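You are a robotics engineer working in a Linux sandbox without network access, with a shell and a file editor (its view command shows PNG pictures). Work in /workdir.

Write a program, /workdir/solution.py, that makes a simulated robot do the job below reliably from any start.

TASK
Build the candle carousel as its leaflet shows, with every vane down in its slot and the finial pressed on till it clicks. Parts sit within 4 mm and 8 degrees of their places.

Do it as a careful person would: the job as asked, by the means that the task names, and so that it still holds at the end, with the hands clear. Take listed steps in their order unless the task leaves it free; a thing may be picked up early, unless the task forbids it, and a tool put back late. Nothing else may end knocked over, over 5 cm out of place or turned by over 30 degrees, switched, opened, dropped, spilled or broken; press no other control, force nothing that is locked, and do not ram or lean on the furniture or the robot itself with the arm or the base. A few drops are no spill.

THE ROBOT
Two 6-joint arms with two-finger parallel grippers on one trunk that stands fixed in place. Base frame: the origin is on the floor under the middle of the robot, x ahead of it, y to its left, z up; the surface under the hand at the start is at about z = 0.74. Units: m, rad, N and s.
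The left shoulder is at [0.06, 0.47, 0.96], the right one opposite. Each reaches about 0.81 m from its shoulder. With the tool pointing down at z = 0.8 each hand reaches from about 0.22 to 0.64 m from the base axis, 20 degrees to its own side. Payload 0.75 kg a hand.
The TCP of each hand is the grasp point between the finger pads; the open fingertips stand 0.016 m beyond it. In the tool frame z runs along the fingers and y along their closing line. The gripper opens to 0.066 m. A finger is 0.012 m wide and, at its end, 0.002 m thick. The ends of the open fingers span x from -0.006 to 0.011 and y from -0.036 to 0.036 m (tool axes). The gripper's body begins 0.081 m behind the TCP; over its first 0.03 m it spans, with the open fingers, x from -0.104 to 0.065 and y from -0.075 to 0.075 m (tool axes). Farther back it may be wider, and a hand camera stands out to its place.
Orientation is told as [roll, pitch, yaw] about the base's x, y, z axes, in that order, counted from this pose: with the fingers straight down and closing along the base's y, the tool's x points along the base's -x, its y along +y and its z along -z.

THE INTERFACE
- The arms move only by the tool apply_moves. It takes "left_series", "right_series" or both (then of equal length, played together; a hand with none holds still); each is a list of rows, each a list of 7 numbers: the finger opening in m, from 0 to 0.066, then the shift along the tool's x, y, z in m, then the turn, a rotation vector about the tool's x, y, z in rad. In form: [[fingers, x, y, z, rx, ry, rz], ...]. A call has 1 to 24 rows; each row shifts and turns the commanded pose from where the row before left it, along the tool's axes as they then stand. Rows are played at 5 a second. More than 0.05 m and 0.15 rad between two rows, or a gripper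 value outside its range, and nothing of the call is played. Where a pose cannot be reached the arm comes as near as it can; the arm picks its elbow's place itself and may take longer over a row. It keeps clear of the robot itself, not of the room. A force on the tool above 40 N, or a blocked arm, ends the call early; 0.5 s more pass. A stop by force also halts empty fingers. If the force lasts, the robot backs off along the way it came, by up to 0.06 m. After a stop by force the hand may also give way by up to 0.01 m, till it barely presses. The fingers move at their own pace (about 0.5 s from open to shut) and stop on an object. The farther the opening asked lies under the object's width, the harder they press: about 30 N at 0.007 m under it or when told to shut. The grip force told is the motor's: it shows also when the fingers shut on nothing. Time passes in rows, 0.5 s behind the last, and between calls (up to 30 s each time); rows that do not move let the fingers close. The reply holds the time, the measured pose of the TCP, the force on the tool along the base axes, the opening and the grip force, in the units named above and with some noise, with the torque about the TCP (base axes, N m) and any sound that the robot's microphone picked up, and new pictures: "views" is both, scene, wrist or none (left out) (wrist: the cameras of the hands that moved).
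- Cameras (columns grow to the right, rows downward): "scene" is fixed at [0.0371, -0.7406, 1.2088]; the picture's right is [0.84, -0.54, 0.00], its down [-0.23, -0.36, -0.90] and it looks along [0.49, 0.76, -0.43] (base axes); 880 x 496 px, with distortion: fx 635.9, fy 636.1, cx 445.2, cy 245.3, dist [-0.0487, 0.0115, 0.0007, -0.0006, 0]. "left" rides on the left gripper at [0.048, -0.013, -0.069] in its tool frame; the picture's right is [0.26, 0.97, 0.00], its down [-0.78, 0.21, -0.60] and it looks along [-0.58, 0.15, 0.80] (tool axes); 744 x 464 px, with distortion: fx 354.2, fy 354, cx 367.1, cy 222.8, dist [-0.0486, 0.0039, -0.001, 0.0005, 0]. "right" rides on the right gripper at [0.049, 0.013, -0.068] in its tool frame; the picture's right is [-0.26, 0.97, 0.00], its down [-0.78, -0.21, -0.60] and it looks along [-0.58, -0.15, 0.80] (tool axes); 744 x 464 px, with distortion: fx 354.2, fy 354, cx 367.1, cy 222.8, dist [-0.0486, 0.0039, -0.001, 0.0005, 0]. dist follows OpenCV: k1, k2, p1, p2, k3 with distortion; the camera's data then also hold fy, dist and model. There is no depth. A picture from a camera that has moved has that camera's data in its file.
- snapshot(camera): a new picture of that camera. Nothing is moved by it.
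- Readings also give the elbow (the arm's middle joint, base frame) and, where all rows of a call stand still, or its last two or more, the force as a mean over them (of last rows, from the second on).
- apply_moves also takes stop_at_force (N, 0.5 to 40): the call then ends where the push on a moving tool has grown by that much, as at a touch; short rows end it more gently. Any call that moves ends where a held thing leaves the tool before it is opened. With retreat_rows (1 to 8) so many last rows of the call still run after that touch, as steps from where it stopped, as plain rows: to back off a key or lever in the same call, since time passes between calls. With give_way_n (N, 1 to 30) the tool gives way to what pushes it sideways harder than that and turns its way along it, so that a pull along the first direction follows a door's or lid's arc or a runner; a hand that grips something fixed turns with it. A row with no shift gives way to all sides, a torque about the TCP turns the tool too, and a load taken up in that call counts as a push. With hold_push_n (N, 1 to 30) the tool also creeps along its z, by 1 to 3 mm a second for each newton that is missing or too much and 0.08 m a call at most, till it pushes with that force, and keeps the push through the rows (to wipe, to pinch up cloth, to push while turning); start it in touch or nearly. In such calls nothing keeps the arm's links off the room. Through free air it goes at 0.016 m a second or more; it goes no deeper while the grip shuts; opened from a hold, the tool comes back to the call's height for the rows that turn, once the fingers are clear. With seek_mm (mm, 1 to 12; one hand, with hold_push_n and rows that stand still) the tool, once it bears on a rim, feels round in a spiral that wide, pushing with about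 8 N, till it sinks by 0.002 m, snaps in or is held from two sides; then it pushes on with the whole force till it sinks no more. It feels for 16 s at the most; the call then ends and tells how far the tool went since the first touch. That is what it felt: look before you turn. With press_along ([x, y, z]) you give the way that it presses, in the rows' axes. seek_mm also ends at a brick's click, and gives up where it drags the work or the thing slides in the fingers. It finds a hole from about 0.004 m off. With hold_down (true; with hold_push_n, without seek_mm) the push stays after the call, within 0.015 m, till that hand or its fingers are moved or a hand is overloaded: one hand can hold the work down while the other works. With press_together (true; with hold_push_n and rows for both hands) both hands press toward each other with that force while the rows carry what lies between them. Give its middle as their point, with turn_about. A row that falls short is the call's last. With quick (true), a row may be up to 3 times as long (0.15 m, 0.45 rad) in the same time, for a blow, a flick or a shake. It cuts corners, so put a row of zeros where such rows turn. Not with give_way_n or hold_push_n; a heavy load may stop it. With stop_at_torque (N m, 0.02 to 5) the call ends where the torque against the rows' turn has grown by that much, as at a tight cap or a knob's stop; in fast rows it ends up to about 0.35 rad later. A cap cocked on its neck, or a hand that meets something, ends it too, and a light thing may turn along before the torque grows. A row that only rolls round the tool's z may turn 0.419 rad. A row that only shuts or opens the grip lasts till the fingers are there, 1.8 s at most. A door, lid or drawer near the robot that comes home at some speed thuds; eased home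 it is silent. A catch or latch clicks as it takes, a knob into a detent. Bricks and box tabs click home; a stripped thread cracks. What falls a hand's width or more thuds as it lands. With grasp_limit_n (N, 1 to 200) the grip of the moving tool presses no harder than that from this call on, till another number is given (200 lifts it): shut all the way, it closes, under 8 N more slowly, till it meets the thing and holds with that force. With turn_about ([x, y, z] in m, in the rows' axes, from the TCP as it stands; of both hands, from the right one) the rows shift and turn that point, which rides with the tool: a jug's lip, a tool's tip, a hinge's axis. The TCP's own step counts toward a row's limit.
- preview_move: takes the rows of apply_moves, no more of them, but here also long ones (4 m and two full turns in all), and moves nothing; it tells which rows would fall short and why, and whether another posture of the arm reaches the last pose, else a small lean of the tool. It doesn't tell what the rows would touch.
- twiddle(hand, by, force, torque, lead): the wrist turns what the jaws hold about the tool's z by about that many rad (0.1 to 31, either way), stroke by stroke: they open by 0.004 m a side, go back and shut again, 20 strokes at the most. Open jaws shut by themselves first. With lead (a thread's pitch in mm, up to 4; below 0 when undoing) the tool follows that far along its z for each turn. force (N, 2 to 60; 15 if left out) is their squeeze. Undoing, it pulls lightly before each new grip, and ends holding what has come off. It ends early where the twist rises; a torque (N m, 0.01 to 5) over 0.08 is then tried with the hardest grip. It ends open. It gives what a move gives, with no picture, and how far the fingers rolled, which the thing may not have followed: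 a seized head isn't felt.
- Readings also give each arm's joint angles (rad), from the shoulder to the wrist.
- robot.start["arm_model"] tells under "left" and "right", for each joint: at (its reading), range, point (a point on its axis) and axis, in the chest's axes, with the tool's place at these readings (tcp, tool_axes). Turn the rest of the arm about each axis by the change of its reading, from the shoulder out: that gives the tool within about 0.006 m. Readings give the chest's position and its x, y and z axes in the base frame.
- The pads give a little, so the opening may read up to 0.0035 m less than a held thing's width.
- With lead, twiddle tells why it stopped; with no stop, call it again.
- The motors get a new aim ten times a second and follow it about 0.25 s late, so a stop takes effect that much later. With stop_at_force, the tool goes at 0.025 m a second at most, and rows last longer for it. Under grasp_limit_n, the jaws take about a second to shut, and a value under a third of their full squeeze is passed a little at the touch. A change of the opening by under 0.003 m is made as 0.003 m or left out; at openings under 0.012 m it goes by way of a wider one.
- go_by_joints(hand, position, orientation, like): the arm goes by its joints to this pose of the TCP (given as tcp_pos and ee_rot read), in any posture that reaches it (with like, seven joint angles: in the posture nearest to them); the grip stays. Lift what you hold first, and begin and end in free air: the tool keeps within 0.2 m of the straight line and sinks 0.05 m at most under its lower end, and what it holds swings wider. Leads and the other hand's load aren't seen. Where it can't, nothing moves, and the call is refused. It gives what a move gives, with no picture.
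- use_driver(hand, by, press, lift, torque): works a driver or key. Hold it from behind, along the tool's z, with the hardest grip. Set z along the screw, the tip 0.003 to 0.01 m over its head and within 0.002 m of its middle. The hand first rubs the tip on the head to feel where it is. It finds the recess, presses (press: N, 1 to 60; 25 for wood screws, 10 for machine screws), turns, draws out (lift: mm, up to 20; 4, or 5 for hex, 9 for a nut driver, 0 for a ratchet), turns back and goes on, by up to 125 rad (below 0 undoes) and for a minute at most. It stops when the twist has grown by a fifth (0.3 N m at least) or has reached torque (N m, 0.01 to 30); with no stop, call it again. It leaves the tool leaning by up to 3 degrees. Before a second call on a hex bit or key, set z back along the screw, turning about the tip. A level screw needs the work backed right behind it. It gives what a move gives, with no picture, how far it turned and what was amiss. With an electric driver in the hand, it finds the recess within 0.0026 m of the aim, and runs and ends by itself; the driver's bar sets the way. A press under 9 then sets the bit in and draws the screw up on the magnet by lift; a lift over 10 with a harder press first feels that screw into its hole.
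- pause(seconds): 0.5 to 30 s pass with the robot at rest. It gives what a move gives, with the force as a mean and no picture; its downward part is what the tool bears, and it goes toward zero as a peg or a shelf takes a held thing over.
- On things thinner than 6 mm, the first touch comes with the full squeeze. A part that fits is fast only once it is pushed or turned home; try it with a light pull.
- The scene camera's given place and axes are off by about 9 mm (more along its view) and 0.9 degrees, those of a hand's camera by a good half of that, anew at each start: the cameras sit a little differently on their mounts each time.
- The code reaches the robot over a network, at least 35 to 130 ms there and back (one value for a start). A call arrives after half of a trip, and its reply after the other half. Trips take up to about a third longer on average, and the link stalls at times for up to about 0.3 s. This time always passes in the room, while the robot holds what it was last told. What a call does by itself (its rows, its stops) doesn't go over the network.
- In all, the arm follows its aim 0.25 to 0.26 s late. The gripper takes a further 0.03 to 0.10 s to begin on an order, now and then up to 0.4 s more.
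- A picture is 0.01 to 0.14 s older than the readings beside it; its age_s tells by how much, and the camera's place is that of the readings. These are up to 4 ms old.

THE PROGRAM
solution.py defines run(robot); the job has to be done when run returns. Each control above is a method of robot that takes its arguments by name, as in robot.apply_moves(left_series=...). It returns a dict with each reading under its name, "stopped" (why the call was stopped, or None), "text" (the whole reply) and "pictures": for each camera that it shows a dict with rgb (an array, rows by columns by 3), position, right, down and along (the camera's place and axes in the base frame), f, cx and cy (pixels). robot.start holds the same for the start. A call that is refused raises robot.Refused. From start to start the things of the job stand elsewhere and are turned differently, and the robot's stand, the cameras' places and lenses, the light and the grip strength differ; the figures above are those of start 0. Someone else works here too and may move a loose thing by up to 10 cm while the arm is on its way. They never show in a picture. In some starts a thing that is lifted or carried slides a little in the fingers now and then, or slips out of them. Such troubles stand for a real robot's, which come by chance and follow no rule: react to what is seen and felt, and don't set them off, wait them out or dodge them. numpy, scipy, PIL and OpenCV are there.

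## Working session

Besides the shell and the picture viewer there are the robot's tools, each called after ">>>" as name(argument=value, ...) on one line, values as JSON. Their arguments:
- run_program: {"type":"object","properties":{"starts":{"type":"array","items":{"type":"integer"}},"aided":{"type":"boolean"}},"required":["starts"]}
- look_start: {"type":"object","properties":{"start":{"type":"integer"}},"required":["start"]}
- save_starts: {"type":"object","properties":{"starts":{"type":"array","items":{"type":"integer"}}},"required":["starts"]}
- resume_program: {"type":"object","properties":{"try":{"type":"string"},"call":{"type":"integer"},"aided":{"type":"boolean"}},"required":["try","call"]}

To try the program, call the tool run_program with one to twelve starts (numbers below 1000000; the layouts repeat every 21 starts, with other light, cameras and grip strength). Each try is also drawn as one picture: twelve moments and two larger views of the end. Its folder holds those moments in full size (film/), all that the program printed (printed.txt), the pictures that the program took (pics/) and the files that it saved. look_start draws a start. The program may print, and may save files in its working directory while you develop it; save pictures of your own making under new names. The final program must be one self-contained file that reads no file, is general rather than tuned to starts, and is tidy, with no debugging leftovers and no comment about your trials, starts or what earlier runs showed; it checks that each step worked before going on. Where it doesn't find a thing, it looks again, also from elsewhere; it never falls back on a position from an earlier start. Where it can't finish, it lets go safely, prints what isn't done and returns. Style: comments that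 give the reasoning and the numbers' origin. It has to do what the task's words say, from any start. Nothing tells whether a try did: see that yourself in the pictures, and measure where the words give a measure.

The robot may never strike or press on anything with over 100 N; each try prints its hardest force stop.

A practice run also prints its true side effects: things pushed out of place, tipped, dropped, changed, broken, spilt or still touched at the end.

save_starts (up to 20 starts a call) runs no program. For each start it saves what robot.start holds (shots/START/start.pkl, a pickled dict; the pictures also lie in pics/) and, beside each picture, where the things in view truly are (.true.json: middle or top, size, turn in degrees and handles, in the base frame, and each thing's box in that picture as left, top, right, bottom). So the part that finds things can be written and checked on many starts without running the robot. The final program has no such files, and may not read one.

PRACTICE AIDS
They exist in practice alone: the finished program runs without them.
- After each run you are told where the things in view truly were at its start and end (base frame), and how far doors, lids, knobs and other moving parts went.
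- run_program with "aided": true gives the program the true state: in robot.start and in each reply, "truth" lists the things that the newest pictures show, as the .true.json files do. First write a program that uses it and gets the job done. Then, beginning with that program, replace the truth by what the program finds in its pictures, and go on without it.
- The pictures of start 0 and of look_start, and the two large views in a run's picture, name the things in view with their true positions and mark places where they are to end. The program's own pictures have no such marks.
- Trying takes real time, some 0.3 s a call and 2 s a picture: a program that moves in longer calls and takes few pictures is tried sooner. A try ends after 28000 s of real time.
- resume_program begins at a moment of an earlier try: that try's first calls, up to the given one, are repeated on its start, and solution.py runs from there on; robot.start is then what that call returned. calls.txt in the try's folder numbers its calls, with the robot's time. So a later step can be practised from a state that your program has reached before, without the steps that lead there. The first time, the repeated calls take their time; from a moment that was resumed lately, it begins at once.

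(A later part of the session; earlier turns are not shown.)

```bash
cd /workdir && cat src/90_job.py src/87_hands.py
```

```text
# ---------------------------------------------------------------------------------------------
# The job
# ---------------------------------------------------------------------------------------------

class Step:
    """A step of the leaflet: parts of one kind go onto seats (poses in their support's frame).
    On their way down they meet the support at the heights `entries` above the seat; a turn
    puts them off there as much as a shift of `lever` times its angle."""

    def __init__(self, name, support, seats, entries, lever=.01):
        self.kind, self.support, self.lever = KINDS[name], support, lever
        self.seats, self.entries = np.array(seats, float).reshape(-1, 4, 4), np.array(entries) * MM
        self.seats[:, :3, 3] *= MM
        # Before it clicks, the finial stands 2 mm above its seat.
        self.clicks, self.within = name == 'finial', (1 if name == 'finial' else 2.2) * MM

    def nearest(self, seats, T):
        """The seat, turned as the part's symmetry allows, that is nearest to a pose in the support's frame."""
        options = (seats[:, None] @ self.kind.turns).reshape(-1, 4, 4)
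        return options[norm(between(options, T) * (30, 30, 30, 1, 1, 1)).argmin()]


STEPS = [Step('platter', 'base', shift([0, 0, 19]), [23]),
         Step('tree', 'platter', shift(TREE_PLACES), [10.2]),
         Step('post', 'base', shift(POST_PLACES), [16]),
         Step('beam', 'base', shift([0, 0, 141]), [43, 15], .06),
         Step('taper', 'base', shift(CUP_PLACES), [12]),
         Step('hub', 'platter', shift([0, 0, 147]) @ turn(2, 30 * DEG), [18]),
         Step('vane', 'hub', SLOT_PLACES[0::2], [13.1], .015),
         Step('vane', 'hub', SLOT_PLACES[1::2], [13.1], .015),
         Step('finial', 'hub', shift([0, 0, 22]), [8])]


class Mounting:
    """Puts a held part onto a seat, by what both hand cameras show of it and of its support."""

    def __init__(self, job, step, seat, part):
        self.job, self.rig, self.step, self.seat, self.part, self.hand = job, job.rig, step, seat, part, part.hand
        self.support, self.cameras = job.support(step), [part.hand]

    @property
    def point(self):
        return self.part.T[:3, 3]

    def tool_at(self, height):
        return shift(height * EZ) @ upright(self.support.T @ self.seat) @ inv(self.part.T)

    def off(self):
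        return between(self.support.T @ self.seat, self.rig.tool(self.hand) @ self.part.T)

    def look(self, slide=1.5 * MM, swivel=.05, wide=False):
        job, support, views, known = self.job, self.support, self.rig.look(*self.cameras), self.support.T
        others = {support: support_spread(support)}
        job.track(views, self.part, slide, swivel, others=others, wide=wide)
        if not support.kind.fixed and (wide or support.match < .6):
            job.relocate(support, views, self.hand)
            job.track(views, self.part, slide, swivel, others=others)
        if support.match < .45:
            job.place(support, known)
            raise Trouble('the %s is not to be seen clearly' % support.kind.name)
        return self.off()

    def approach(self):
        """Hold the part over its seat, and bring the other hand's camera to look from the side."""
        job, hand, other, T = self.job, self.hand, OTHER[self.hand], self.tool_at(0)
        job.go_home(other)
        job.go(hand, inverse(hand, self.tool_at(self.step.entries[0] + HOVER)))
        coming = [part[:2] for back in (0, BACK_OFF)
                  for part in arm_parts(hand, inverse(hand, T @ shift(-back * EZ)), job.grip_of(self.part).opening[0])]
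        mouth = np.vstack([circle(12, self.step.entries[0] / MM + h, n=8) for h in (0, 10)]) * MM
        eye = (self.rig.tool(hand) @ self.rig.calibration.eyes[hand])[:3, 3]
        for distance in (.15, .15, .2, .26):
            q = job.vantage(other, apply(self.support.T @ self.seat, mouth), distance, [eye], coming)
            if q is not None and job.go(other, q, insist=False):
                self.cameras.append(other)
                break
        self.look(2 * MM, .1, wide=True)
        if norm(between(T, self.tool_at(0)) * (1, 1, 1, .04, .04, .01)) > 6 * MM:
            # It has slid on the way; the hand may have to stand quite otherwise now.
            route = job.route(self.step, self.seat[None], self.part)
            grips, (T,) = route.mounting(hand, job.grip_of(self.part))
            if grips.cost[0] >= NEVER or norm(between(T, self.tool_at(0))[3:]) > .05:
                raise Trouble('the %s has slid in the fingers' % self.part.kind.name)

    def line_up(self, entry):
        """Hold the part 5 mm above an entry, on the shoulder's arc through it; False if it stays off."""
        rig, hand = self.rig, self.hand
        for _ in range(3):
            arc = rig.arc(hand, self.point)
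            goal = shift(5 * MM * arc / arc[2]) @ self.tool_at(entry - .5 * MM)
            if norm(between(rig.tool(hand), goal)[:3]) > 7 * MM:
                rig.straight(hand, shift(2 * MM * EZ) @ goal, 4 * MM)
            if rig.settle(hand, goal, self.point, .5 * MM, 8, .25, self.step.lever) > 2 * MM:
                return False
            before = self.off()
            if norm((self.look(.7 * MM, .02) - before)[:2]) < .4 * MM:
                break
        return True

    def enter(self, entry):
        """Line the part up and let it down into an entry, till that works."""
        rig, hand = self.rig, self.hand
        for _ in range(3 * len(self.cameras)):
            if self.line_up(entry):
                rig.sink(hand, self.point, self.off()[2] - entry + 6 * MM, learn=False)
            off = self.look()
            if off[2] < entry - 2.5 * MM and norm(off[:2]) < 3 * MM:
                return
            rig.sink(hand, self.point, min(off[2] - entry - 5 * MM, -3 * MM), learn=False)
        raise Trouble('the %s does not go on' % self.part.kind.name)

    def lower(self):
        """Take the part down to its seat, and press lightly if it stays above it."""
        self.rig.straight(self.hand, self.tool_at(-1.5 * MM), 2.5 * MM, learn=False)
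        for extra in (4, 9, 16, 0):
            gap = self.look()[2]
            if gap < 1.2 * MM or not extra:
                break
            self.rig.sink(self.hand, self.point, gap + extra * MM, learn=False)
        if gap > 3 * MM:
            raise Trouble('the %s does not go down' % self.part.kind.name)

    def press_home(self, snaps):
        """Press the part on, a little harder each time, till it is heard to snap. The shaft would give
        way to any side, so the hand keeps over the place where it stood before."""
        rig, hand, seat = self.rig, self.hand, upright(self.support.T @ self.seat)
        for force in (2, 5, 8, 12, 16, 21, 26, 31):
            off = self.off()
            if rig.snaps > snaps or norm(off[:2]) > 2.5 * MM or off[2] > self.step.entries[0] or norm(off[3:5]) > .2:
                break
            rig.press(hand, shift(off[2] * EZ) @ seat @ inv(self.part.T), self.point, force)
            self.look()
        rig.press(hand, rig.tool(hand), self.point, 0)
        if rig.snaps == snaps and self.off()[2] > self.step.within:
            raise Trouble('the %s does not click' % self.part.kind.name)

    def run(self):
        job, rig, hand, part, support = self.job, self.rig, self.hand, self.part, self.support
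        self.approach()
        untouched, snaps = support.T, rig.snaps
        try:
            for entry in self.step.entries:
                self.enter(entry)
            self.press_home(snaps) if self.step.clicks else self.lower()
        except Trouble:
            # What has snapped on is let go where it is; a pull would lift the hub with it.
            if rig.snaps == snaps:
                if job.holds(hand):
                    rise = self.step.entries[0] + HOVER - self.off()[2]
                    rig.straight(hand, shift(rise * EZ) @ rig.tool(hand), 3 * MM, learn=False)
                raise
        finally:
            # The tower rights itself once nothing pushes it; only its spin stays.
            job.place(support, pose(swing(support.T[:3, 2], untouched[:3, 2]) @ support.T[:3, :3], untouched[:3, 3]))
        opening = job.grip_of(part).opening[0]
        part.T, part.hand = support.T @ self.seat, None
        job.let_go(hand, opening)
        if not job.confirm(self.step, part, rig.look(*self.cameras), hand):
            job.forget(part)
            raise Trouble('the %s does not sit in its place' % part.kind.name)


class Job(Hands):
    """Works through the leaflet."""

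    MOST_TROUBLES = 30

    def __init__(self, robot):
        super().__init__(robot)
        self.shunned, self.trying, self.rest, self.setbacks = [], None, np.eye(4), 0

    def support(self, step):
        return self.all_of(step.support)[0]

    def route(self, step, seats, part, wary=True):
        return Route(self.arms, step.kind, self.solids(part, wary=wary), self.support(step).T @ seats,
                     step.entries[0], self.shunned, self.mat[0][0, 3] - self.mat[1] - .02)

    def free_seats(self, step):
        taken = [body.T[:3, 3] for body in self.all_of(step.kind.name) if body in self.mounted]
        return step.seats[[all(norm(T[:3, 3] - p) > 8 * MM for p in taken) for T in self.support(step).T @ step.seats]]

    def due(self):
        return next((step for step in STEPS if len(self.free_seats(step))), None)

    def seat_order(self, step):
        """The free seats; first those that would lose most by waiting until the others are taken."""
        seats, support, now, losses = self.free_seats(step), self.support(step), self.solids(), []
        for k, seat in enumerate(support.T @ seats if len(seats) > 1 else ()):
            later = Solids(now.placed + [(step.kind.shape, T) for T in support.T @ np.delete(seats, k, 0)])
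            a, b = (sum(min(holding(solids, arm, step.kind, GRIPS[step.kind.name], seat, step.entries[0] + HOVER)[0].cost.min(), 5)
                        for arm in self.arms.values()) for solids in (now, later))
            losses.append(b - a + seat[0, 3])
        return seats[np.argsort(losses or [0])[::-1], None]

    def choose(self, step, seats):
        """The loose part that is easiest to take to a seat, with its hand, grip and tool pose; or None."""
        plans = []
        for skewed, wary in ((False, True), (True, True), (True, False)):
            for part in self.loose(step.kind.name):
                route = self.route(step, seats, part, wary)
                cost, hand, chain, _ = route.plan({hand: route.picks(hand, part, skewed) for hand in HANDS})
                plans.append((cost + 2 * (not wary), part, hand, chain, route))
                if cost < 1.5:
                    break
            if min(plan[0] for plan in plans) < 7:
                break
        cost, part, hand, chain, route = min(plans, key=lambda plan: plan[0])
        if cost < NEVER:
            return part, hand, chain[0], route.holding(hand, chain[0], part.T, LIFT)[1][0]

    def confirm(self, step, part, views, hand):
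        """Count a part as mounted if the views show it on a free seat, well within the task's limits."""
        support, seats = self.support(step), self.free_seats(step)
        T = inv(support.T) @ part.T
        self.measure(views, {support: support_spread(support)}, hand, 10)
        if not support.kind.fixed and support.match < .75:
            self.relocate(support, views, hand)
        part.T = support.T @ T
        for spread in (2.5 * MM, 1.5 * MM):
            self.measure(views, {part: part.kind.spread(spread), support: support_spread(support)}, hand, 10)
        T = inv(support.T) @ part.T
        off = between(step.nearest(seats, T), T)
        if part.match > .55 and norm(off[:2]) < 3 * MM and off[2] < step.within and norm(off[3:5]) < 6 * DEG:
            self.mounted[part] = support
        return part in self.mounted

    def find_again(self, step):
        """Look for what was lost or never found; what was lost over its seat may well sit in it."""
        views, count = [], len(self.things) + max(len(self.lost), 1)
        for T in self.support(step).T @ self.free_seats(step):
            if step.kind.name in self.missing() and any(
                    norm(body.middle - apply(T, step.kind.shape.middle)) < .05 for body in self.lost):
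                self.look_round(apply(T, step.kind.marks), views)
                part = refine(views, step.kind, [T], self.things)
                if part.match > .66:
                    self.things.append(part)
                    self.confirm(step, part, views, views[-1].hand)
        self.search(views, count)
        if len(self.free_seats(step)) and not self.loose(step.kind.name):
            raise Trouble('no %s is to be found' % step.kind.name)

    def bring(self, step):
        """Take one part to one of the step's free seats, or as far as it can be taken for now."""
        part, order = self.load('left') or self.load('right'), self.seat_order(step)
        if part and (part.kind is not step.kind or self.setbacks > 3):
            # A part that keeps giving trouble in the hand gets a fresh start from the mat.
            self.setbacks = 0
            return self.put_down(part)
        if not part:
            self.setbacks = 0
            if self.lost or not self.loose(step.kind.name):
                return self.find_again(step)
            k, choice = next(((k, choice) for k, seats in enumerate(order) if (choice := self.choose(step, seats))), (0, None))
            if not choice:
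                self.look_closer(self.loose(step.kind.name))
                raise Trouble('no %s can be taken to its place' % step.kind.name)
            part, self.trying, order = choice[0], choice[3], order[k:]
            if not self.pick(*choice):
                self.trying = None
                raise Trouble('the %s has shifted' % step.kind.name)
        for seats in order:
            for _ in range(4):
                route, held = self.route(step, seats, part), self.grip_of(part)
                cost, hand, chain, T = route.plan({part.hand: held})
                if cost >= NEVER:
                    break
                if len(chain) == 1:
                    self.trying = route.mounting(hand, held)[1][0]
                    seat = step.nearest(seats, inv(self.support(step).T) @ self.trying @ part.T)
                    return Mounting(self, step, seat, part).run()
                self.hand_over(part, T, *chain[:2])
        self.put_down(part)
        raise Trouble('the %s could not be taken to its place in that grip' % step.kind.name)

    def recover(self, trouble):
        """Take note of what went wrong, so that the next try is another one."""
        print('Trying again, since %s.' % trouble)
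        if self.trying is not None:
            self.shunned.append(self.trying)
        for hand in HANDS:
            if self.load(hand) and not self.holds(hand):
                self.forget(self.load(hand))
        part = self.load('left') or self.load('right')
        self.setbacks = self.setbacks + 1 + (part.match < .45) if part else 0

    def inspect(self):
        """Look at the finished carousel from several sides; what isn't seen in its place is looked for anew."""
        parts, views = [body for body in self.mounted if body.kind.name in ('tree', 'taper', 'vane', 'finial')], []
        self.look_round(np.array([body.middle for body in parts]), views, 3)
        for name in ('platter', 'hub'):
            support, = self.all_of(name)
            near = best_views(views, apply(support.T, support.kind.marks), 4)
            if near:
                self.measure(near, {support: 2 * support_spread(support)}, near[0].hand, 12)
                self.relocate(support, near, near[0].hand)
        for part in parts:
            others = [body for body in self.things if body is not part]
            seen, near = Body(part.shape, part.T), best_views(views, apply(part.T, part.kind.marks), 4, others)
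            if near:
                fit(near, {seen: part.kind.spread(2 * MM)}, others, 8)
            if seen.points > 100 and seen.match < .4:
                self.forget(part)

    def build(self):
        """Do what is due till all is done and has been inspected."""
        troubles, inspected = 0, False
        while (step := self.due()) or not inspected:
            self.trying = None
            try:
                if step:
                    self.bring(step)
                else:
                    inspected = True
                    self.inspect()
            except Trouble as trouble:
                troubles += 1
                if troubles > self.MOST_TROUBLES:
                    raise
                self.recover(trouble)

    def finish(self):
        """Put down what is still held, take the hands away and tell what is left to do."""
        for hand in HANDS:
            with suppress(Trouble):
                if self.load(hand) and self.holds(hand):
                    self.put_down(self.load(hand))
            with suppress(Trouble):
                self.go_home(hand)
        done = [body.kind.name for body in self.mounted]
        left = [name for name in dict.fromkeys(step.kind.name for step in STEPS) if done.count(name) < KINDS[name].count]
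        print('Not done: %s.' % ', '.join(left) if left else 'The carousel is built.')


def run(robot):
    job = Job(robot)
    try:
        job.survey()
        job.build()
    except Trouble as trouble:
        print('Giving up, since %s.' % trouble)
    job.finish()
# ---------------------------------------------------------------------------------------------
# Taking, passing and putting down parts
# ---------------------------------------------------------------------------------------------

def in_hand(body, slide, swivel):
    """How far a held part may be off: the pads centre and align it, but it may slide and swivel."""
    return carried_over(np.array([slide, .6 * MM, slide, .06, swivel, .04]), inv(body.T) @ shift(PADS))


# Slides (m) and swivels (rad) between the pads that are too large for one fit to follow.
SLIDES = shift(PADS) @ twist([np.eye(6)[k] * size * sign for k, size in ((0, .005), (2, .005), (4, .16))
                              for sign in (1, -1, 2, -2)]) @ shift(-PADS)


class Hands(Watch):
    """What the hands do with a part, each time with a check that it worked."""

    def holds(self, hand):
        return self.arms[hand].stance.opening > .4 * MM

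    def grip_of(self, part):
        # The pads give by about 1.2 mm.
        return Grips.of(inv(part.T), self.arms[part.hand].stance.opening + 1.2 * MM)

    def grasp(self, hand, part, grip, goal):
        """Line the open fingers up before a part, slide them over it and shut them."""
        rig, before = self.rig, goal @ shift(-BACK_OFF * EZ)
        if norm(between(rig.tool(hand), before)[:2]) > 2 * MM:
            rig.settle(hand, before, PADS, 1.5 * MM, 3)
        rig.straight(hand, goal, 4 * MM)
        there = rig.settle(hand, goal, PADS, .8 * MM, 5) < 3 * MM
        reached = rig.tool(hand)
        # The pads give by up to 3.5 mm; a wider reading means that they sit on something else.
        if not (there and -3.5 * MM < rig.fingers(hand, 0) - grip.width[0] < 1.7 * MM and self.holds(hand)):
            self.let_go(hand, max(grip.opening[0], self.arms[hand].stance.opening + 6 * MM * there))
            raise Trouble('the fingers did not get the %s' % part.kind.name)
        return reached

    def let_go(self, hand, opening):
        self.rig.fingers(hand, opening)
        self.rig.straight(hand, self.rig.tool(hand) @ shift(-BACK_OFF * EZ), 5 * MM, learn=False)

    def track(self, views, part, slide, swivel, hand=None, others=None, wide=False):
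        """Measure how a part lies in its hand, along with other bodies; gives the fitted poses."""
        hand, before, expected = hand or part.hand, part.match, Body(part.shape, part.T)

        def measured(reach=10):
            return self.measure(views, {part: in_hand(part, slide, swivel), **(others or {})}, hand, reach)

        if not self.holds(part.hand):
            raise Trouble('the %s has slipped out' % part.kind.name)
        poses = measured()
        for attempt in range(5 * (wide or part.match < .85 * before)):
            if attempt and part.match > .82:
                break
            # First come slides from the best pose so far, then random poses round the expected one.
            moves = DICE.multivariate_normal(np.zeros(6), in_hand(expected, 3 * MM, .1), 10)
            trials = [Body(part.shape, T, part.hand) for T in (expected.T @ twist(moves) if attempt % 2 else SLIDES @ part.T)]
            for trial in trials:
                fit(views, {trial: in_hand(trial, 2 * MM, .08)}, [body for body in self.things if body is not part],
                    16 if attempt else 6, self.arms[hand].stance)
            best = max(trials, key=lambda trial: trial.evidence)
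            # A few points more or less prove nothing; one camera alone often sees only a few.
            if best.evidence > part.evidence + 10:
                part.T = best.T
                poses = measured(16 if attempt else 10)
        if part.match < .45:
            raise Trouble('the %s does not lie in the hand as expected' % part.kind.name)
        return poses

    def pick(self, part, hand, grip, T):
        """Take a loose part in a grip, with the tool at about T; False if it lies too far from there."""
        rig, arm, planned = self.rig, self.arms[hand], part.T
        self.go_home(OTHER[hand])
        rig.fingers(hand, grip.opening[0])
        # It looks from some way off first, in case the part has been moved, and again from near.
        stops = inverse(hand, shift(np.outer((.05, .025, 0), EZ)) @ T @ shift(-np.outer((2, 1.6, 1), BACK_OFF * EZ)))
        fit_for_use = ((awkwardness(arm, stops) < NEVER) & (abs(stops - stops[2]).max(1) < 1)
                       & (self.solids().least_gap(arm_parts(hand, stops, grip.opening[0])) > 12 * MM))
        views = []
        for q in [*stops[:2][fit_for_use[:2]][:1], stops[2]]:
            self.go(hand, q)
            views += rig.look(hand)
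            spread = part.kind.spread(2.5 * MM)
            spread[3:5] = np.minimum(spread[3:5], .02 if part.T[2, 2] > .9999 else 1)
            self.measure(views, {part: spread}, hand, 12)
            self.measure(views[-1:], {part: spread / 8}, hand, 4)
            if part.points > 30 and part.match < .55:
                self.forget(part)
                raise Trouble('the %s is not where it was' % part.kind.name)
        goal = part.T @ inv(planned) @ T
        if norm(between(T, goal) * (1, 1, 1, .03, .03, .03)) > 8 * MM:
            return False
        try:
            reached = self.grasp(hand, part, grip, goal)
        except Trouble:
            self.forget(part)
            raise
        part.T, part.hand, self.rest = inv(grip.G[0]) @ grip.open_at[0] @ inv(reached) @ part.T, hand, part.T
        rig.straight(hand, shift(LIFT * EZ) @ rig.tool(hand), 5 * MM, learn=False)
        self.track(rig.look(hand), part, 2 * MM, .12, wide=True)
        return True

    def check_grips(self, part, taken):
        if pair_costs(self.grip_of(part), taken)[0] >= NEVER:
            raise Trouble('the %s has slid in the fingers' % part.kind.name)

    def hand_over(self, part, T, held, taken):
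        """Pass a part from the grip `held`, with that hand's tool at T, into the grip `taken`."""
        rig, giver, taker = self.rig, part.hand, OTHER[part.hand]
        self.go_home(taker)
        self.go(giver, inverse(giver, T))
        # The two cameras will see the part along the fingers; a look from the side tells its depth.
        there, wider, views = rig.tool(giver) @ part.T, taken.widened(6 * MM), []
        eyes = [(T @ rig.calibration.eyes[hand])[:3, 3] for hand, T in ((giver, rig.tool(giver)), (taker, there @ taken.G[0]))]
        rig.fingers(taker, OPEN)
        q = self.vantage(taker, apply(there, part.kind.marks), .15, eyes)
        if q is not None and self.go(taker, q, insist=False):
            views = rig.look(taker)
            self.track(views + rig.look(giver), part, 1.5 * MM, .06, taker, wide=True)
            self.check_grips(part, taken)
        taken = wider if pair_costs(held, wider)[0] < pair_costs(held, taken)[0] + .5 else taken
        rig.fingers(taker, taken.opening[0])
        self.go(taker, inverse(taker, rig.tool(giver) @ part.T @ taken.G[0] @ shift(-BACK_OFF * EZ)))
        for view in views:
            view.stances = view.stances | {giver: self.arms[giver].stance}
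        poses = self.track(views + rig.look(*HANDS), part, 1 * MM, .04, taker, wide=True)
        self.check_grips(part, taken)
        there = poses[self.arms[giver].stance] @ part.T
        part.T, part.hand = inv(self.grasp(taker, part, taken, there @ taken.G[0])) @ there, taker
        self.let_go(giver, held.opening[0])
        self.track(rig.look(*HANDS), part, 2 * MM, .12, wide=True)

    def put_down(self, part):
        """Set a held part down on a free place of the mat: upright, as it lay, or else anyhow."""
        rig, hand, held, (mat, deep, wide), n = self.rig, part.hand, self.grip_of(part), self.mat, 150
        self.go_home(OTHER[hand])
        others = Solids((body.shape, body.T) for body in self.things if not body.hand)
        pointing_down = tool_turn(0, DICE.uniform(.2, 1, n), DICE.uniform(-np.pi, np.pi, n)) @ part.T
        for turned_so in (np.eye(4), self.rest, pointing_down):
            T = pose(turn(2, DICE.uniform(-np.pi, np.pi, n)) @ turned_so, np.zeros(3))
            T = T @ shift(-part.shape.middle)
            T[:, :3, 3] += apply(mat, DICE.uniform(-1, 1, (n, 3)) * (deep - .06, wide - .06, 0))
            T[:, 2, 3] += mat[2, 3] - apply(T, part.shape.corners)[..., 2].min(1)
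            T = T[(others.gap(part.shape, T, .04) >= .04)
                  & (self.solids(part).gap(part.shape, shift(.012 * EZ) @ T) > 8 * MM)][:40]
            if len(T):
                grips, (T,) = holding(self.solids(part), self.arms[hand], part.kind, held, T, LIFT)
                if grips.cost[0] < NEVER:
                    break
        else:
            raise Trouble('there is no place to put the %s down' % part.kind.name)
        self.go(hand, inverse(hand, shift(LIFT * EZ) @ T))
        rig.straight(hand, shift(-2 * MM * EZ) @ T, 3 * MM, learn=False)
        part.T, part.hand = rig.tool(hand) @ part.T, None
        self.forget(part)
        self.let_go(hand, held.opening[0])
```

```bash
cd /workdir && cat src/80_plan.py src/75_grips.py src/35_parts.py
```

```text
# ---------------------------------------------------------------------------------------------
# Planning: which hand takes a part how, and whether it has to change hands on its way
# ---------------------------------------------------------------------------------------------

LIFT = 30 * MM     # a part is lifted straight up by this much
HOVER = 12 * MM    # and brought to this height above what it goes onto
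HANDOVER = 3.      # the cost of changing hands


def holding(solids, arm, kind, grips, poses, rise):
    """The grips, priced with the least cost of holding a part in one of the poses (coming or
    going with open fingers, and rising or sinking with the part); and the tool's poses then."""
    T = (np.reshape(poses, (-1, 1, 4, 4)) @ kind.turns).reshape(-1, 4, 4) @ grips.open_at[:, None]
    steps = [(0, 0), (0, 1), (1, 0), (.5, 0), (0, .5)]

    def posture(T, back, up):
        return inverse(arm.hand, shift(up * rise * EZ) @ T @ shift(-back * BACK_OFF * EZ))

    # The postures are judged first; a wrist that lies this low would put the palm into the table.
    costs = np.where(T[..., 2, 3] - .1 * T[..., 2, 2] > TABLE + .04, 0, NEVER)
    for back, up in steps[:3]:
        alive = costs < NEVER
        q = posture(T[alive], back, up)
        if back == up:
            there = np.zeros(costs.shape + (6,))
            there[alive] = q
        costs[alive] = np.maximum(costs[alive], awkwardness(arm, q) + NEVER * (abs(q - there[alive]).max(1) > .7))
    # Then the clearances, for each grip only as long as it may still gain by another pose.
    order, totals = np.argsort(costs, 1), np.full(costs.shape, NEVER)
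    for some in np.split(order, (2, 6, 16), axis=1):
        i, j = np.nonzero(np.take_along_axis(costs, some, 1) < totals.min(1, keepdims=True) - .3)
        j, gaps = some[i, j], np.full(len(i), ROOMY)
        for back, up in steps:
            opening = (grips.width if up else grips.opening)[i]
            gaps = np.minimum(gaps, solids.least_gap(arm_parts(arm.hand, posture(T[i, j], back, up), opening)))
            i, j, gaps = (a[tightness(gaps) < NEVER] for a in (i, j, gaps))
        totals[i, j] = costs[i, j] + tightness(gaps)
    return grips.priced(grips.cost + totals.min(1)), T[np.arange(len(T)), totals.argmin(1)]


def pair_costs(held, grips):
    """The cost of coming into each of the grips while the other hand has the part in `held`."""
    D = inv(held.G[0]) @ grips.G
    # The hands need room for their bodies; so they have to come from different sides.
    apart = np.arccos(np.clip(D[:, 2, 2], -1, 1))
    alive, gaps = np.nonzero(apart > 55 * DEG)[0], np.full(len(grips), ROOMY)
    giver = Solids((shape, T) for opening, back in ((held.width, 0), (held.opening, 0), (held.opening, BACK_OFF))
                   for shape, T, _ in gripper_parts(shift(-back * EZ), opening[0]))
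    for back in (0, BACK_OFF):
        parts = gripper_parts(D[alive] @ shift(-back * EZ), grips.opening[alive])
        gaps[alive] = np.minimum(gaps[alive], giver.least_gap(parts[::-1]))
        alive = alive[gaps[alive] > 2 * MM]
    costs = np.full(len(grips), NEVER)
    costs[alive] = tightness(gaps[alive] - 1.2 * MM) + grips.cost[alive] + held.cost[0] + HANDOVER
    return costs


class Route:
    """Plans the way of one part to one of the seats, past solids among which it isn't counted.
    Tool poses like the `shunned` ones, in which something has gone wrong, cost more. The table ends
    about at x = `edge`."""

    def __init__(self, arms, kind, solids, seats, depth, shunned, edge):
        self.arms, self.kind, self.solids, self.seats, self.rise = arms, kind, solids, seats, depth + HOVER
        self.shunned, self.edge = shunned, edge
        self.turns = kind.turns[::1 if kind.fold else 3]
        self.grips, self.known_ends, self.known_stands = GRIPS[kind.name], {}, {}

    def holding(self, hand, grips, poses, rise):
        grips, T = holding(self.solids, self.arms[hand], self.kind, grips, poses, rise)
        return grips.priced(grips.cost + sum(2 * resemblance(T, S) for S in self.shunned)), T

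    def picks(self, hand, part, skewed):
        grips = self.grips
        if skewed:
            grips = Grips.joined([grips, grips.skewed(part.shape, 3000 if self.kind.fold else 600)])
        return self.holding(hand, grips, part.T, LIFT)[0].best(100)

    def mounting(self, hand, grips):
        return self.holding(hand, Grips.of(grips.G, grips.width, grips.cost), self.seats, self.rise)

    def ends(self, hand):
        """The best grips in which a hand can mount the part."""
        if hand not in self.known_ends:
            self.known_ends[hand] = self.mounting(hand, self.grips)[0].best(24)
        return self.known_ends[hand]

    def stands(self, hand):
        """Random tool poses in which a hand can hold out a part to the other one, with their costs."""
        if hand not in self.known_stands:
            side, n = np.sign(SHOULDER[hand][1]), 12000
            T = shift(DICE.uniform((self.edge + .06, -.22, .84), (.56, .22, 1.12), (n, 3))) @ tool_turn(
                side * DICE.uniform(-2.4, .3, n), np.arccos(DICE.uniform(-.6, 1, n)), DICE.uniform(-np.pi, np.pi, n))
            q, away = inverse(hand, T), inverse(hand, T @ shift(-BACK_OFF * EZ))
            # What slips from a low hold, well away from the table's edge, stays on the table.
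            costs = (awkwardness(self.arms[hand], np.array([q, away])).max(0) + 4 * (T[:, 2, 3] - .84)
                     + 12 * np.maximum(self.edge + .14 - T[:, 0, 3], 0))
            good = np.nonzero(costs < 2.5)[0]
            self.known_stands[hand] = T[good], costs[good]
        return self.known_stands[hand]

    def meeting(self, hand, held, taken):
        """The cost and the giver's tool pose for passing the part from one grip into another."""
        T, costs = self.stands(hand)
        U = T @ inv(held.G[0]) @ taken.G[0]
        q, p = inverse(hand, T), [inverse(OTHER[hand], U @ shift(-back * EZ)) for back in (0, BACK_OFF)]
        costs = costs + awkwardness(self.arms[OTHER[hand]], np.array(p)).max(0) + NEVER * (abs(p[0] - p[1]).max(1) > .5)
        order = np.argsort(costs)[:40]
        order = order[costs[order] < NEVER]
        load = Body(self.kind.shape, inv(held.G[0]))
        order = order[self.solids.least_gap(arm_parts(hand, q[order], held.opening[0], load)) >= ROOMY]
        order = order[self.solids.least_gap(arm_parts(OTHER[hand], p[0][order], taken.opening[0])) >= ROOMY]
        for k in order[:4]:
            giver, taker = arm_parts(hand, q[k], 0.), arm_parts(OTHER[hand], np.array(p)[:, k], 0.)
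            if min(Solids(part[:2] for part in giver[3:]).least_gap(taker).min(),
                   Solids(part[:2] for part in giver).least_gap(taker[3:]).min()) >= ROOMY:
                return costs[k], T[k]
        return NEVER, None

    def by_one_handover(self, hand, held):
        """Chains of grips with their costs, leaving out that of the meetings."""
        ends = self.ends(OTHER[hand]).turned(self.turns)
        costs = np.array([pair_costs(held[a], ends) for a in range(len(held))])
        for a, b in zip(*np.unravel_index(np.argsort(costs, None), costs.shape)):
            yield costs[a, b], (held[a], ends[b])

    def by_two_handovers(self, hand, held):
        turns, ends = self.turns, self.ends(hand).best(8)
        relay = self.grips.best(150 if self.kind.fold else 50).turned(turns)
        if len(ends):
            first, second = (np.array([pair_costs(grips[k], relay) for k in range(len(grips))]) for grips in (held, ends))
            first, second = (costs.reshape(len(costs), -1, len(turns)).swapaxes(0, 1) for costs in (first, second))
            total = first.min((1, 2)) + second.min((1, 2))
            for c in np.argsort(total):
                (a, s), (b, t) = (np.unravel_index(costs[c].argmin(), costs.shape[1:]) for costs in (first, second))
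                last = ends[b].turned(turns[None, s] @ inv(turns[t]))
                yield total[c], (held[a], relay[c * len(turns) + s], last)

    def plan(self, sources):
        """The cheapest way on from the grips that each hand has or can get.

        Gives the cost, the hand, its chain of grips and the giver's tool pose at the first handover."""
        best = NEVER, None, (), None
        for hand, held in sources.items():
            direct = held.priced(self.mounting(hand, held)[0].cost).best(1)
            if len(direct) and direct.cost[0] < best[0]:
                best = direct.cost[0], hand, (direct,), None
        for count, chains, most in ((1, self.by_one_handover, 16), (2, self.by_two_handovers, 8)):
            for hand, held in sources.items():
                if len(held) and held.cost.min() + count * (HANDOVER + 1) < best[0]:
                    for cost, chain in itertools.islice(chains(hand, held.best(most)), 60):
                        if cost + count >= best[0]:
                            break
                        meetings = []
                        for giver, a, b in zip((hand, OTHER[hand]), chain, chain[1:]):
                            if cost < best[0]:
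                                meetings.append(self.meeting(giver, a, b))
                                cost += meetings[-1][0]
                        if cost < best[0]:
                            best = cost, hand, chain, meetings[0][1]
        return best
# ---------------------------------------------------------------------------------------------
# Ways to hold the parts
# ---------------------------------------------------------------------------------------------

BACK_OFF = 25 * MM    # how far the open fingers come and go along their own length
PADS = np.array([3, 0, 10]) * MM   # where the pads meet a part, in the tool frame


def resemblance(A, B):
    """1 for equal tool poses, falling to 0 at about 23 mm or 35 degrees between them."""
    return np.maximum(1 - norm(norm((A - B)[..., :3, :] * (1, 0, 1, 30))) / .7, 0)


class Grips:
    """Poses of the tool in a part's frame: `G` as it holds the part and `open_at` before the fingers
    shut. Each has the width between the pads, the opening with which they come, and a cost."""

    def __init__(self, G, open_at, width, opening, cost):
        self.G, self.open_at, self.width, self.opening, self.cost = G, open_at, width, opening, cost

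    @classmethod
    def of(cls, G, width, cost=0.):
        G = np.reshape(G, (-1, 4, 4))
        width, cost = (np.broadcast_to(a, len(G)) for a in (width, cost))
        # Openings under 12 mm are not set directly; 4 mm a side are well beyond the arm's scatter.
        return cls(G, G, width, np.clip(width + 8 * MM, 13 * MM, OPEN), cost)

    @classmethod
    def joined(cls, sets):
        return cls(*map(np.concatenate, zip(*[vars(grips).values() for grips in sets])))

    def __len__(self):
        return len(self.G)

    def __getitem__(self, index):
        return Grips(*[a[np.atleast_1d(index)] for a in vars(self).values()])

    def turned(self, turns):
        """Each grip after each of the turns of the part."""
        return Grips(*[(turns @ a[:, None]).reshape(-1, 4, 4) if a.ndim > 1 else a.repeat(len(turns))
                       for a in vars(self).values()])

    def widened(self, by):
        return Grips(self.G, self.open_at, self.width, np.minimum(self.opening + by, OPEN), self.cost)

    def priced(self, cost):
        return Grips(self.G, self.open_at, self.width, self.opening, np.minimum(cost, NEVER))

    def best(self, count):
        """The cheapest ones, but not many that are alike."""
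        chosen, costs = [], self.cost.copy()
        while len(chosen) < count and costs.min(initial=NEVER) < NEVER:
            chosen.append(costs.argmin())
            costs = np.maximum(costs, self.cost + 3 * resemblance(self.G, self.G[chosen[-1]]))
            costs[chosen] = NEVER
        return self[np.array(chosen, int)]

    def room(self, shape):
        """How near the part comes to the open fingers on their way in."""
        part = Solids([(shape, np.eye(4))])
        return np.min([part.least_gap(gripper_parts(self.open_at @ shift(-back * BACK_OFF * EZ), self.opening))
                       for back in (0, .5, 1)], 0)

    def skewed(self, shape, count):
        """Grips that come up to 35 degrees askew; a light part swings into line as the pads shut."""
        grips = self[DICE.integers(len(self), size=count)]
        skews = unit(DICE.normal(size=(count, 3)) * (1, 0, 1)) * DICE.uniform(8, 35, (count, 1)) * DEG
        grips.open_at = grips.G @ shift(PADS) @ pose(rotation(skews), np.zeros(3)) @ shift(-PADS)
        grips.opening = np.minimum(grips.opening + .03 * norm(skews), OPEN)
        grips.cost = grips.cost + .5 + 8 * norm(skews) ** 2
        return grips[grips.room(shape) > 2 * MM]


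def pinches(point, width, cost, T=np.eye(4), sides=(0,), depths=(9,), step=7.5):
    """Grips that close on a point (mm) along the y axis of T, coming from all round that axis;
    `depths` are the point's z in the tool frame, where the fingers end at 16."""
    roll, side, depth = grid(np.arange(0, 360, step) * DEG, np.array(sides) * DEG, depths)
    G = shift(np.array(point) * MM) @ T @ turn(1, roll) @ turn(2, side) @ shift(-np.outer(depth, MM * EZ) - PADS * EX)
    return Grips.of(G, width * MM, cost + .15 * (depth - 9))


def grips_on(shape, *spots):
    """Those of the pinches in which nothing but the pads comes near the part, even if they go 2 mm too deep."""
    grips, part = Grips.joined(spots), Solids([(shape, np.eye(4))])
    touch = np.minimum(*[part.least_gap(gripper_parts(grips.G @ shift(deeper * EZ), grips.width)) for deeper in (0, 2 * MM)])
    return grips[(grips.room(shape) > .9 * MM) & (touch > -.4 * MM)]


BOTH = (0, 180)
ON_BLADE = pose(BLADE @ turn(0, 90 * DEG), np.zeros(3))
GRIPS = {
    'platter': grips_on(PLATTER, *[pinches((0, 0, z), 6, cost, turn(2, a * DEG), step=15)
                                   for z, cost in ((100, 0), (70, .2), (140, .6)) for a in range(0, 120, 15)]),
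    'tree': grips_on(TREE, pinches((0, 0, 16.5), 26, 0, depths=(9, 12)), pinches((0, 0, 4.5), 16.8, 1, depths=(11.5,)),
                     pinches((0, 0, 28.5), 20.8, 2.5, depths=(11,)), pinches((0, 0, 40.5), 14.8, 3, depths=(11,))),
    'post': grips_on(POST, pinches((0, 0, 88), 15, .1), pinches((0, 0, 60), 15, 0), pinches((0, 0, 10), 24, 1)),
    'beam': grips_on(BEAM, *[pinches((0, y, 5), 22, y / 40, turn(2, 90 * DEG), BOTH, (11, 13)) for y in (0, 25, 50)]),
    'taper': grips_on(TAPER, *[pinches((0, 0, z), 12.8, cost, depths=(9, 12)) for z, cost in ((54, 0), (32, .1), (10, 1))]),
    'hub': grips_on(HUB, pinches((0, 0, 12), 54, 0, turn(2, 90 * DEG), BOTH)),
    'vane': grips_on(VANE, *[pinches((x, 0, 10.5), 6.2, cost, sides=BOTH, depths=(9.5, 12)) for x, cost in ((2.5, 0), (5, .5))],
                     pinches((0, 0, -6.5), 4.1, 1.5, sides=BOTH, depths=(11,), step=15),
                     pinches((8.5, 0, 8.85), 17.7, 1.5, turn(0, 90 * DEG), BOTH, (13,), 15),
                     *[pinches((x, 0, 11.9), 2.2, x / 60, ON_BLADE, BOTH, (11,)) for x in (32, 50, 68)]),
    'finial': grips_on(FINIAL, pinches((0, 0, 30), 18.2, 0, depths=(10, 12.5)), pinches((0, 0, 5), 14.2, .5, depths=(12,))),
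}
# ---------------------------------------------------------------------------------------------
# The kit and the gripper, in millimetres as measured in calibrated pictures. A part's z axis
# points up when it is mounted, and its origin is the middle of the face that it rests on then.
# ---------------------------------------------------------------------------------------------

def peg(radius, foot, top, at=(0, 0, 0), colour=CREAM):
    return Turned(colour, [(0, foot), (radius, foot), (radius, top - 2.1), (radius - 1.35, top), (0, top)], at, 1.2)


def slot_rim(T):
    return apply(T, np.array([[-4.9, -2.3, 0], [4.9, -2.3, 0], [4.9, 2.3, 0], [-4.9, 2.3, 0]]))


POST_PLACES = circle(82, 16, n=2, start=90 * DEG)
CUP_PLACES = circle(84, 18, n=4, start=45 * DEG)
TREE_PLACES = circle(36, 5, n=3)
SLOT_PLACES = turn(2, np.arange(6) * 60 * DEG) @ shift([17, 0, 22])

BASE = Shape(
    Turned(WALNUT, [(0, 0), (105.9, 0), (105.9, 12), (101.9, 16), (0, 16)], step=2),
    Turned(BRASS, [(0, 16), (8, 16), (8, 19), (0, 19)]), peg(2.8, 19, 42, colour=STEEL),
    *[peg(4.05, 16, 32, (x, y, 0)) for x, y, _ in POST_PLACES],
    *[Turned(BRASS, [(0, 16), (15, 16), (15, 18), (9.6, 18), (9.6, 30), (6.7, 30), (6.7, 18)], (x, y, 0))
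      for x, y, _ in CUP_PLACES])
PLATTER = Shape(
    Turned(WHITE, [(3, 5), (3, 0), (54, 0), (54, 5), (0, 5)]),
    Turned(ORANGE, [(0, 5), (9, 5), (9, 33.3), (4, 39.4), (0, 39.4)]),
    Turned(STEEL, [(0, 39.4), (3, 39.4), (3, 162), (1, 165), (0, 165)]),
    *[peg(2.95, 5, 15.2, (x, y, 0)) for x, y, _ in TREE_PLACES])
TREE = Shape(
    Turned(ORANGE, [(3.2, 8), (3.2, 0), (8.4, 0), (8.4, 12), (0, 12)]),
    Turned(GREEN, [(0, 12), (13, 12), (13, 20.8), (7.5, 27.9), (10.4, 27.9), (5, 39.9), (7.4, 39.9), (.6, 56), (0, 56)]))
POST = Shape(Turned(ORANGE, [
    (4.3, 10), (4.3, 0), (12, 0), (12, 17), (7, 23.7), (9.4, 33.3), (7.5, 49.6), (7.5, 99.8), (9.5, 110), (7, 117),
    (10, 121), (10, 125), (3.9, 125), (3.9, 137.1), (1.9, 140), (0, 140)]))
BEAM = Shape(
    Solid(WALNUT, box((-11, 11), (-95, 95), (0, 10))),
    *[Hole(WALNUT, circle(4.6, 10, (0, y))) for y in (-82, 0, 82)],
    *[Hole(WALNUT, circle(4.6, 0, (0, y))[::-1], -EZ) for y in (-82, 0, 82)])
TAPER = Shape(Turned(RED, [(0, 0), (6.4, 0), (6.4, 64), (2, 72), (0, 72)]))
HUB = Shape(
    Solid(RED, np.vstack([circle(31.2, z, n=6, start=30 * DEG) for z in (0, 22)])), peg(3, 22, 30),
    *[Hole(RED, slot_rim(T)) for T in SLOT_PLACES])
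BLADE = shift([0, 0, 11.9]) @ turn(0, 28 * DEG)
BLADE_OUTLINE = np.array([(11.2, 4.9), (71, 18.2), (75.6, 16.8), (85, 5.8), (86.7, 2)])
VANE = Shape(
    Solid(CREAM, box((-4.5, 13.7), (-3.1, 3.1), (0, 17.7))),
    Solid(CREAM, np.vstack([box((-4.65, 4.65), (-2.05, 2.05), (0, -11.5)), box((-3.5, 3.5), (-1, 1), (-13.1,))])),
    Solid(CREAM, apply(BLADE, np.vstack([box((x,), (-w, w), (-1.1, 1.1)) for x, w in BLADE_OUTLINE]))))
FINIAL = Shape(Turned(BRASS, [
    (3.3, 8), (3.3, 0), (7.1, 0), (7.1, 9), (5.2, 20), (9.1, 25.5), (9.1, 34.4), (3.3, 39.4), (.4, 48.2), (0, 48.2)],
    step=1.2))
VANE_RACK = Shape(Solid(ORANGE, box((-12, 12), (-90, 90), (0, 16)), 2))
TAPER_RACK = Shape(Solid(ORANGE, box((-15, 15), (-95, 95), (0, 14)), 2))

# One finger when shut. Its inner face leans away from the tip by 0.1 mm for each mm.
FINGER_TIP = box((-2, 8), (0, 1.5), (16,))
FINGER_MIDDLE = box((-19, 16.9), (4.7, 22.1), (-30,))
FINGER_ROOT = np.vstack([box((-28, 30), (6, 29), (-52,)), box((-23, 23), (5, 30), (-74,))])
FINGERS = [Shape(Solid(BLACK, np.vstack([FINGER_TIP, FINGER_MIDDLE]) * [1, side, 1]),
                 Solid(BLACK, np.vstack([FINGER_MIDDLE, FINGER_ROOT]) * [1, side, 1], 3)) for side in (1, -1)]
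# Rail, motor, bracket, its case, wrist; the hand camera comes last, as it doesn't hide its own view.
PALM_BOXES = [((-39, 26), (-77, 77), (-100, -72)), ((-42, 20), (-46, 46), (-138, -100)),
              ((-70, -42), (-24, 24), (-138, -114)), ((-118, -70), (-26, 26), (-139, -92)),
              ((-27, 27), (-27, 27), (-228, -138)), ((26, 66), (-30, 30), (-94, -64))]
PALM = Shape(*[Solid(BLACK, box(*b), 4) for b in PALM_BOXES], feelers=512)
# Upper arm and forearm, in the frames after the second and third joint.
LINKS = {1: Shape(Solid(BLACK, box((-25, 80), (-45, 45), (170, 325)), 8), feelers=128),
         2: Shape(Solid(BLACK, box((-25, 25), (-35, 35), (-25, 290)), 8), feelers=128)}


def finger_poses(T, opening):
    return [(finger, T @ shift(np.multiply.outer(opening, side / 2 * EY))) for finger, side in zip(FINGERS, (1, -1))]
```

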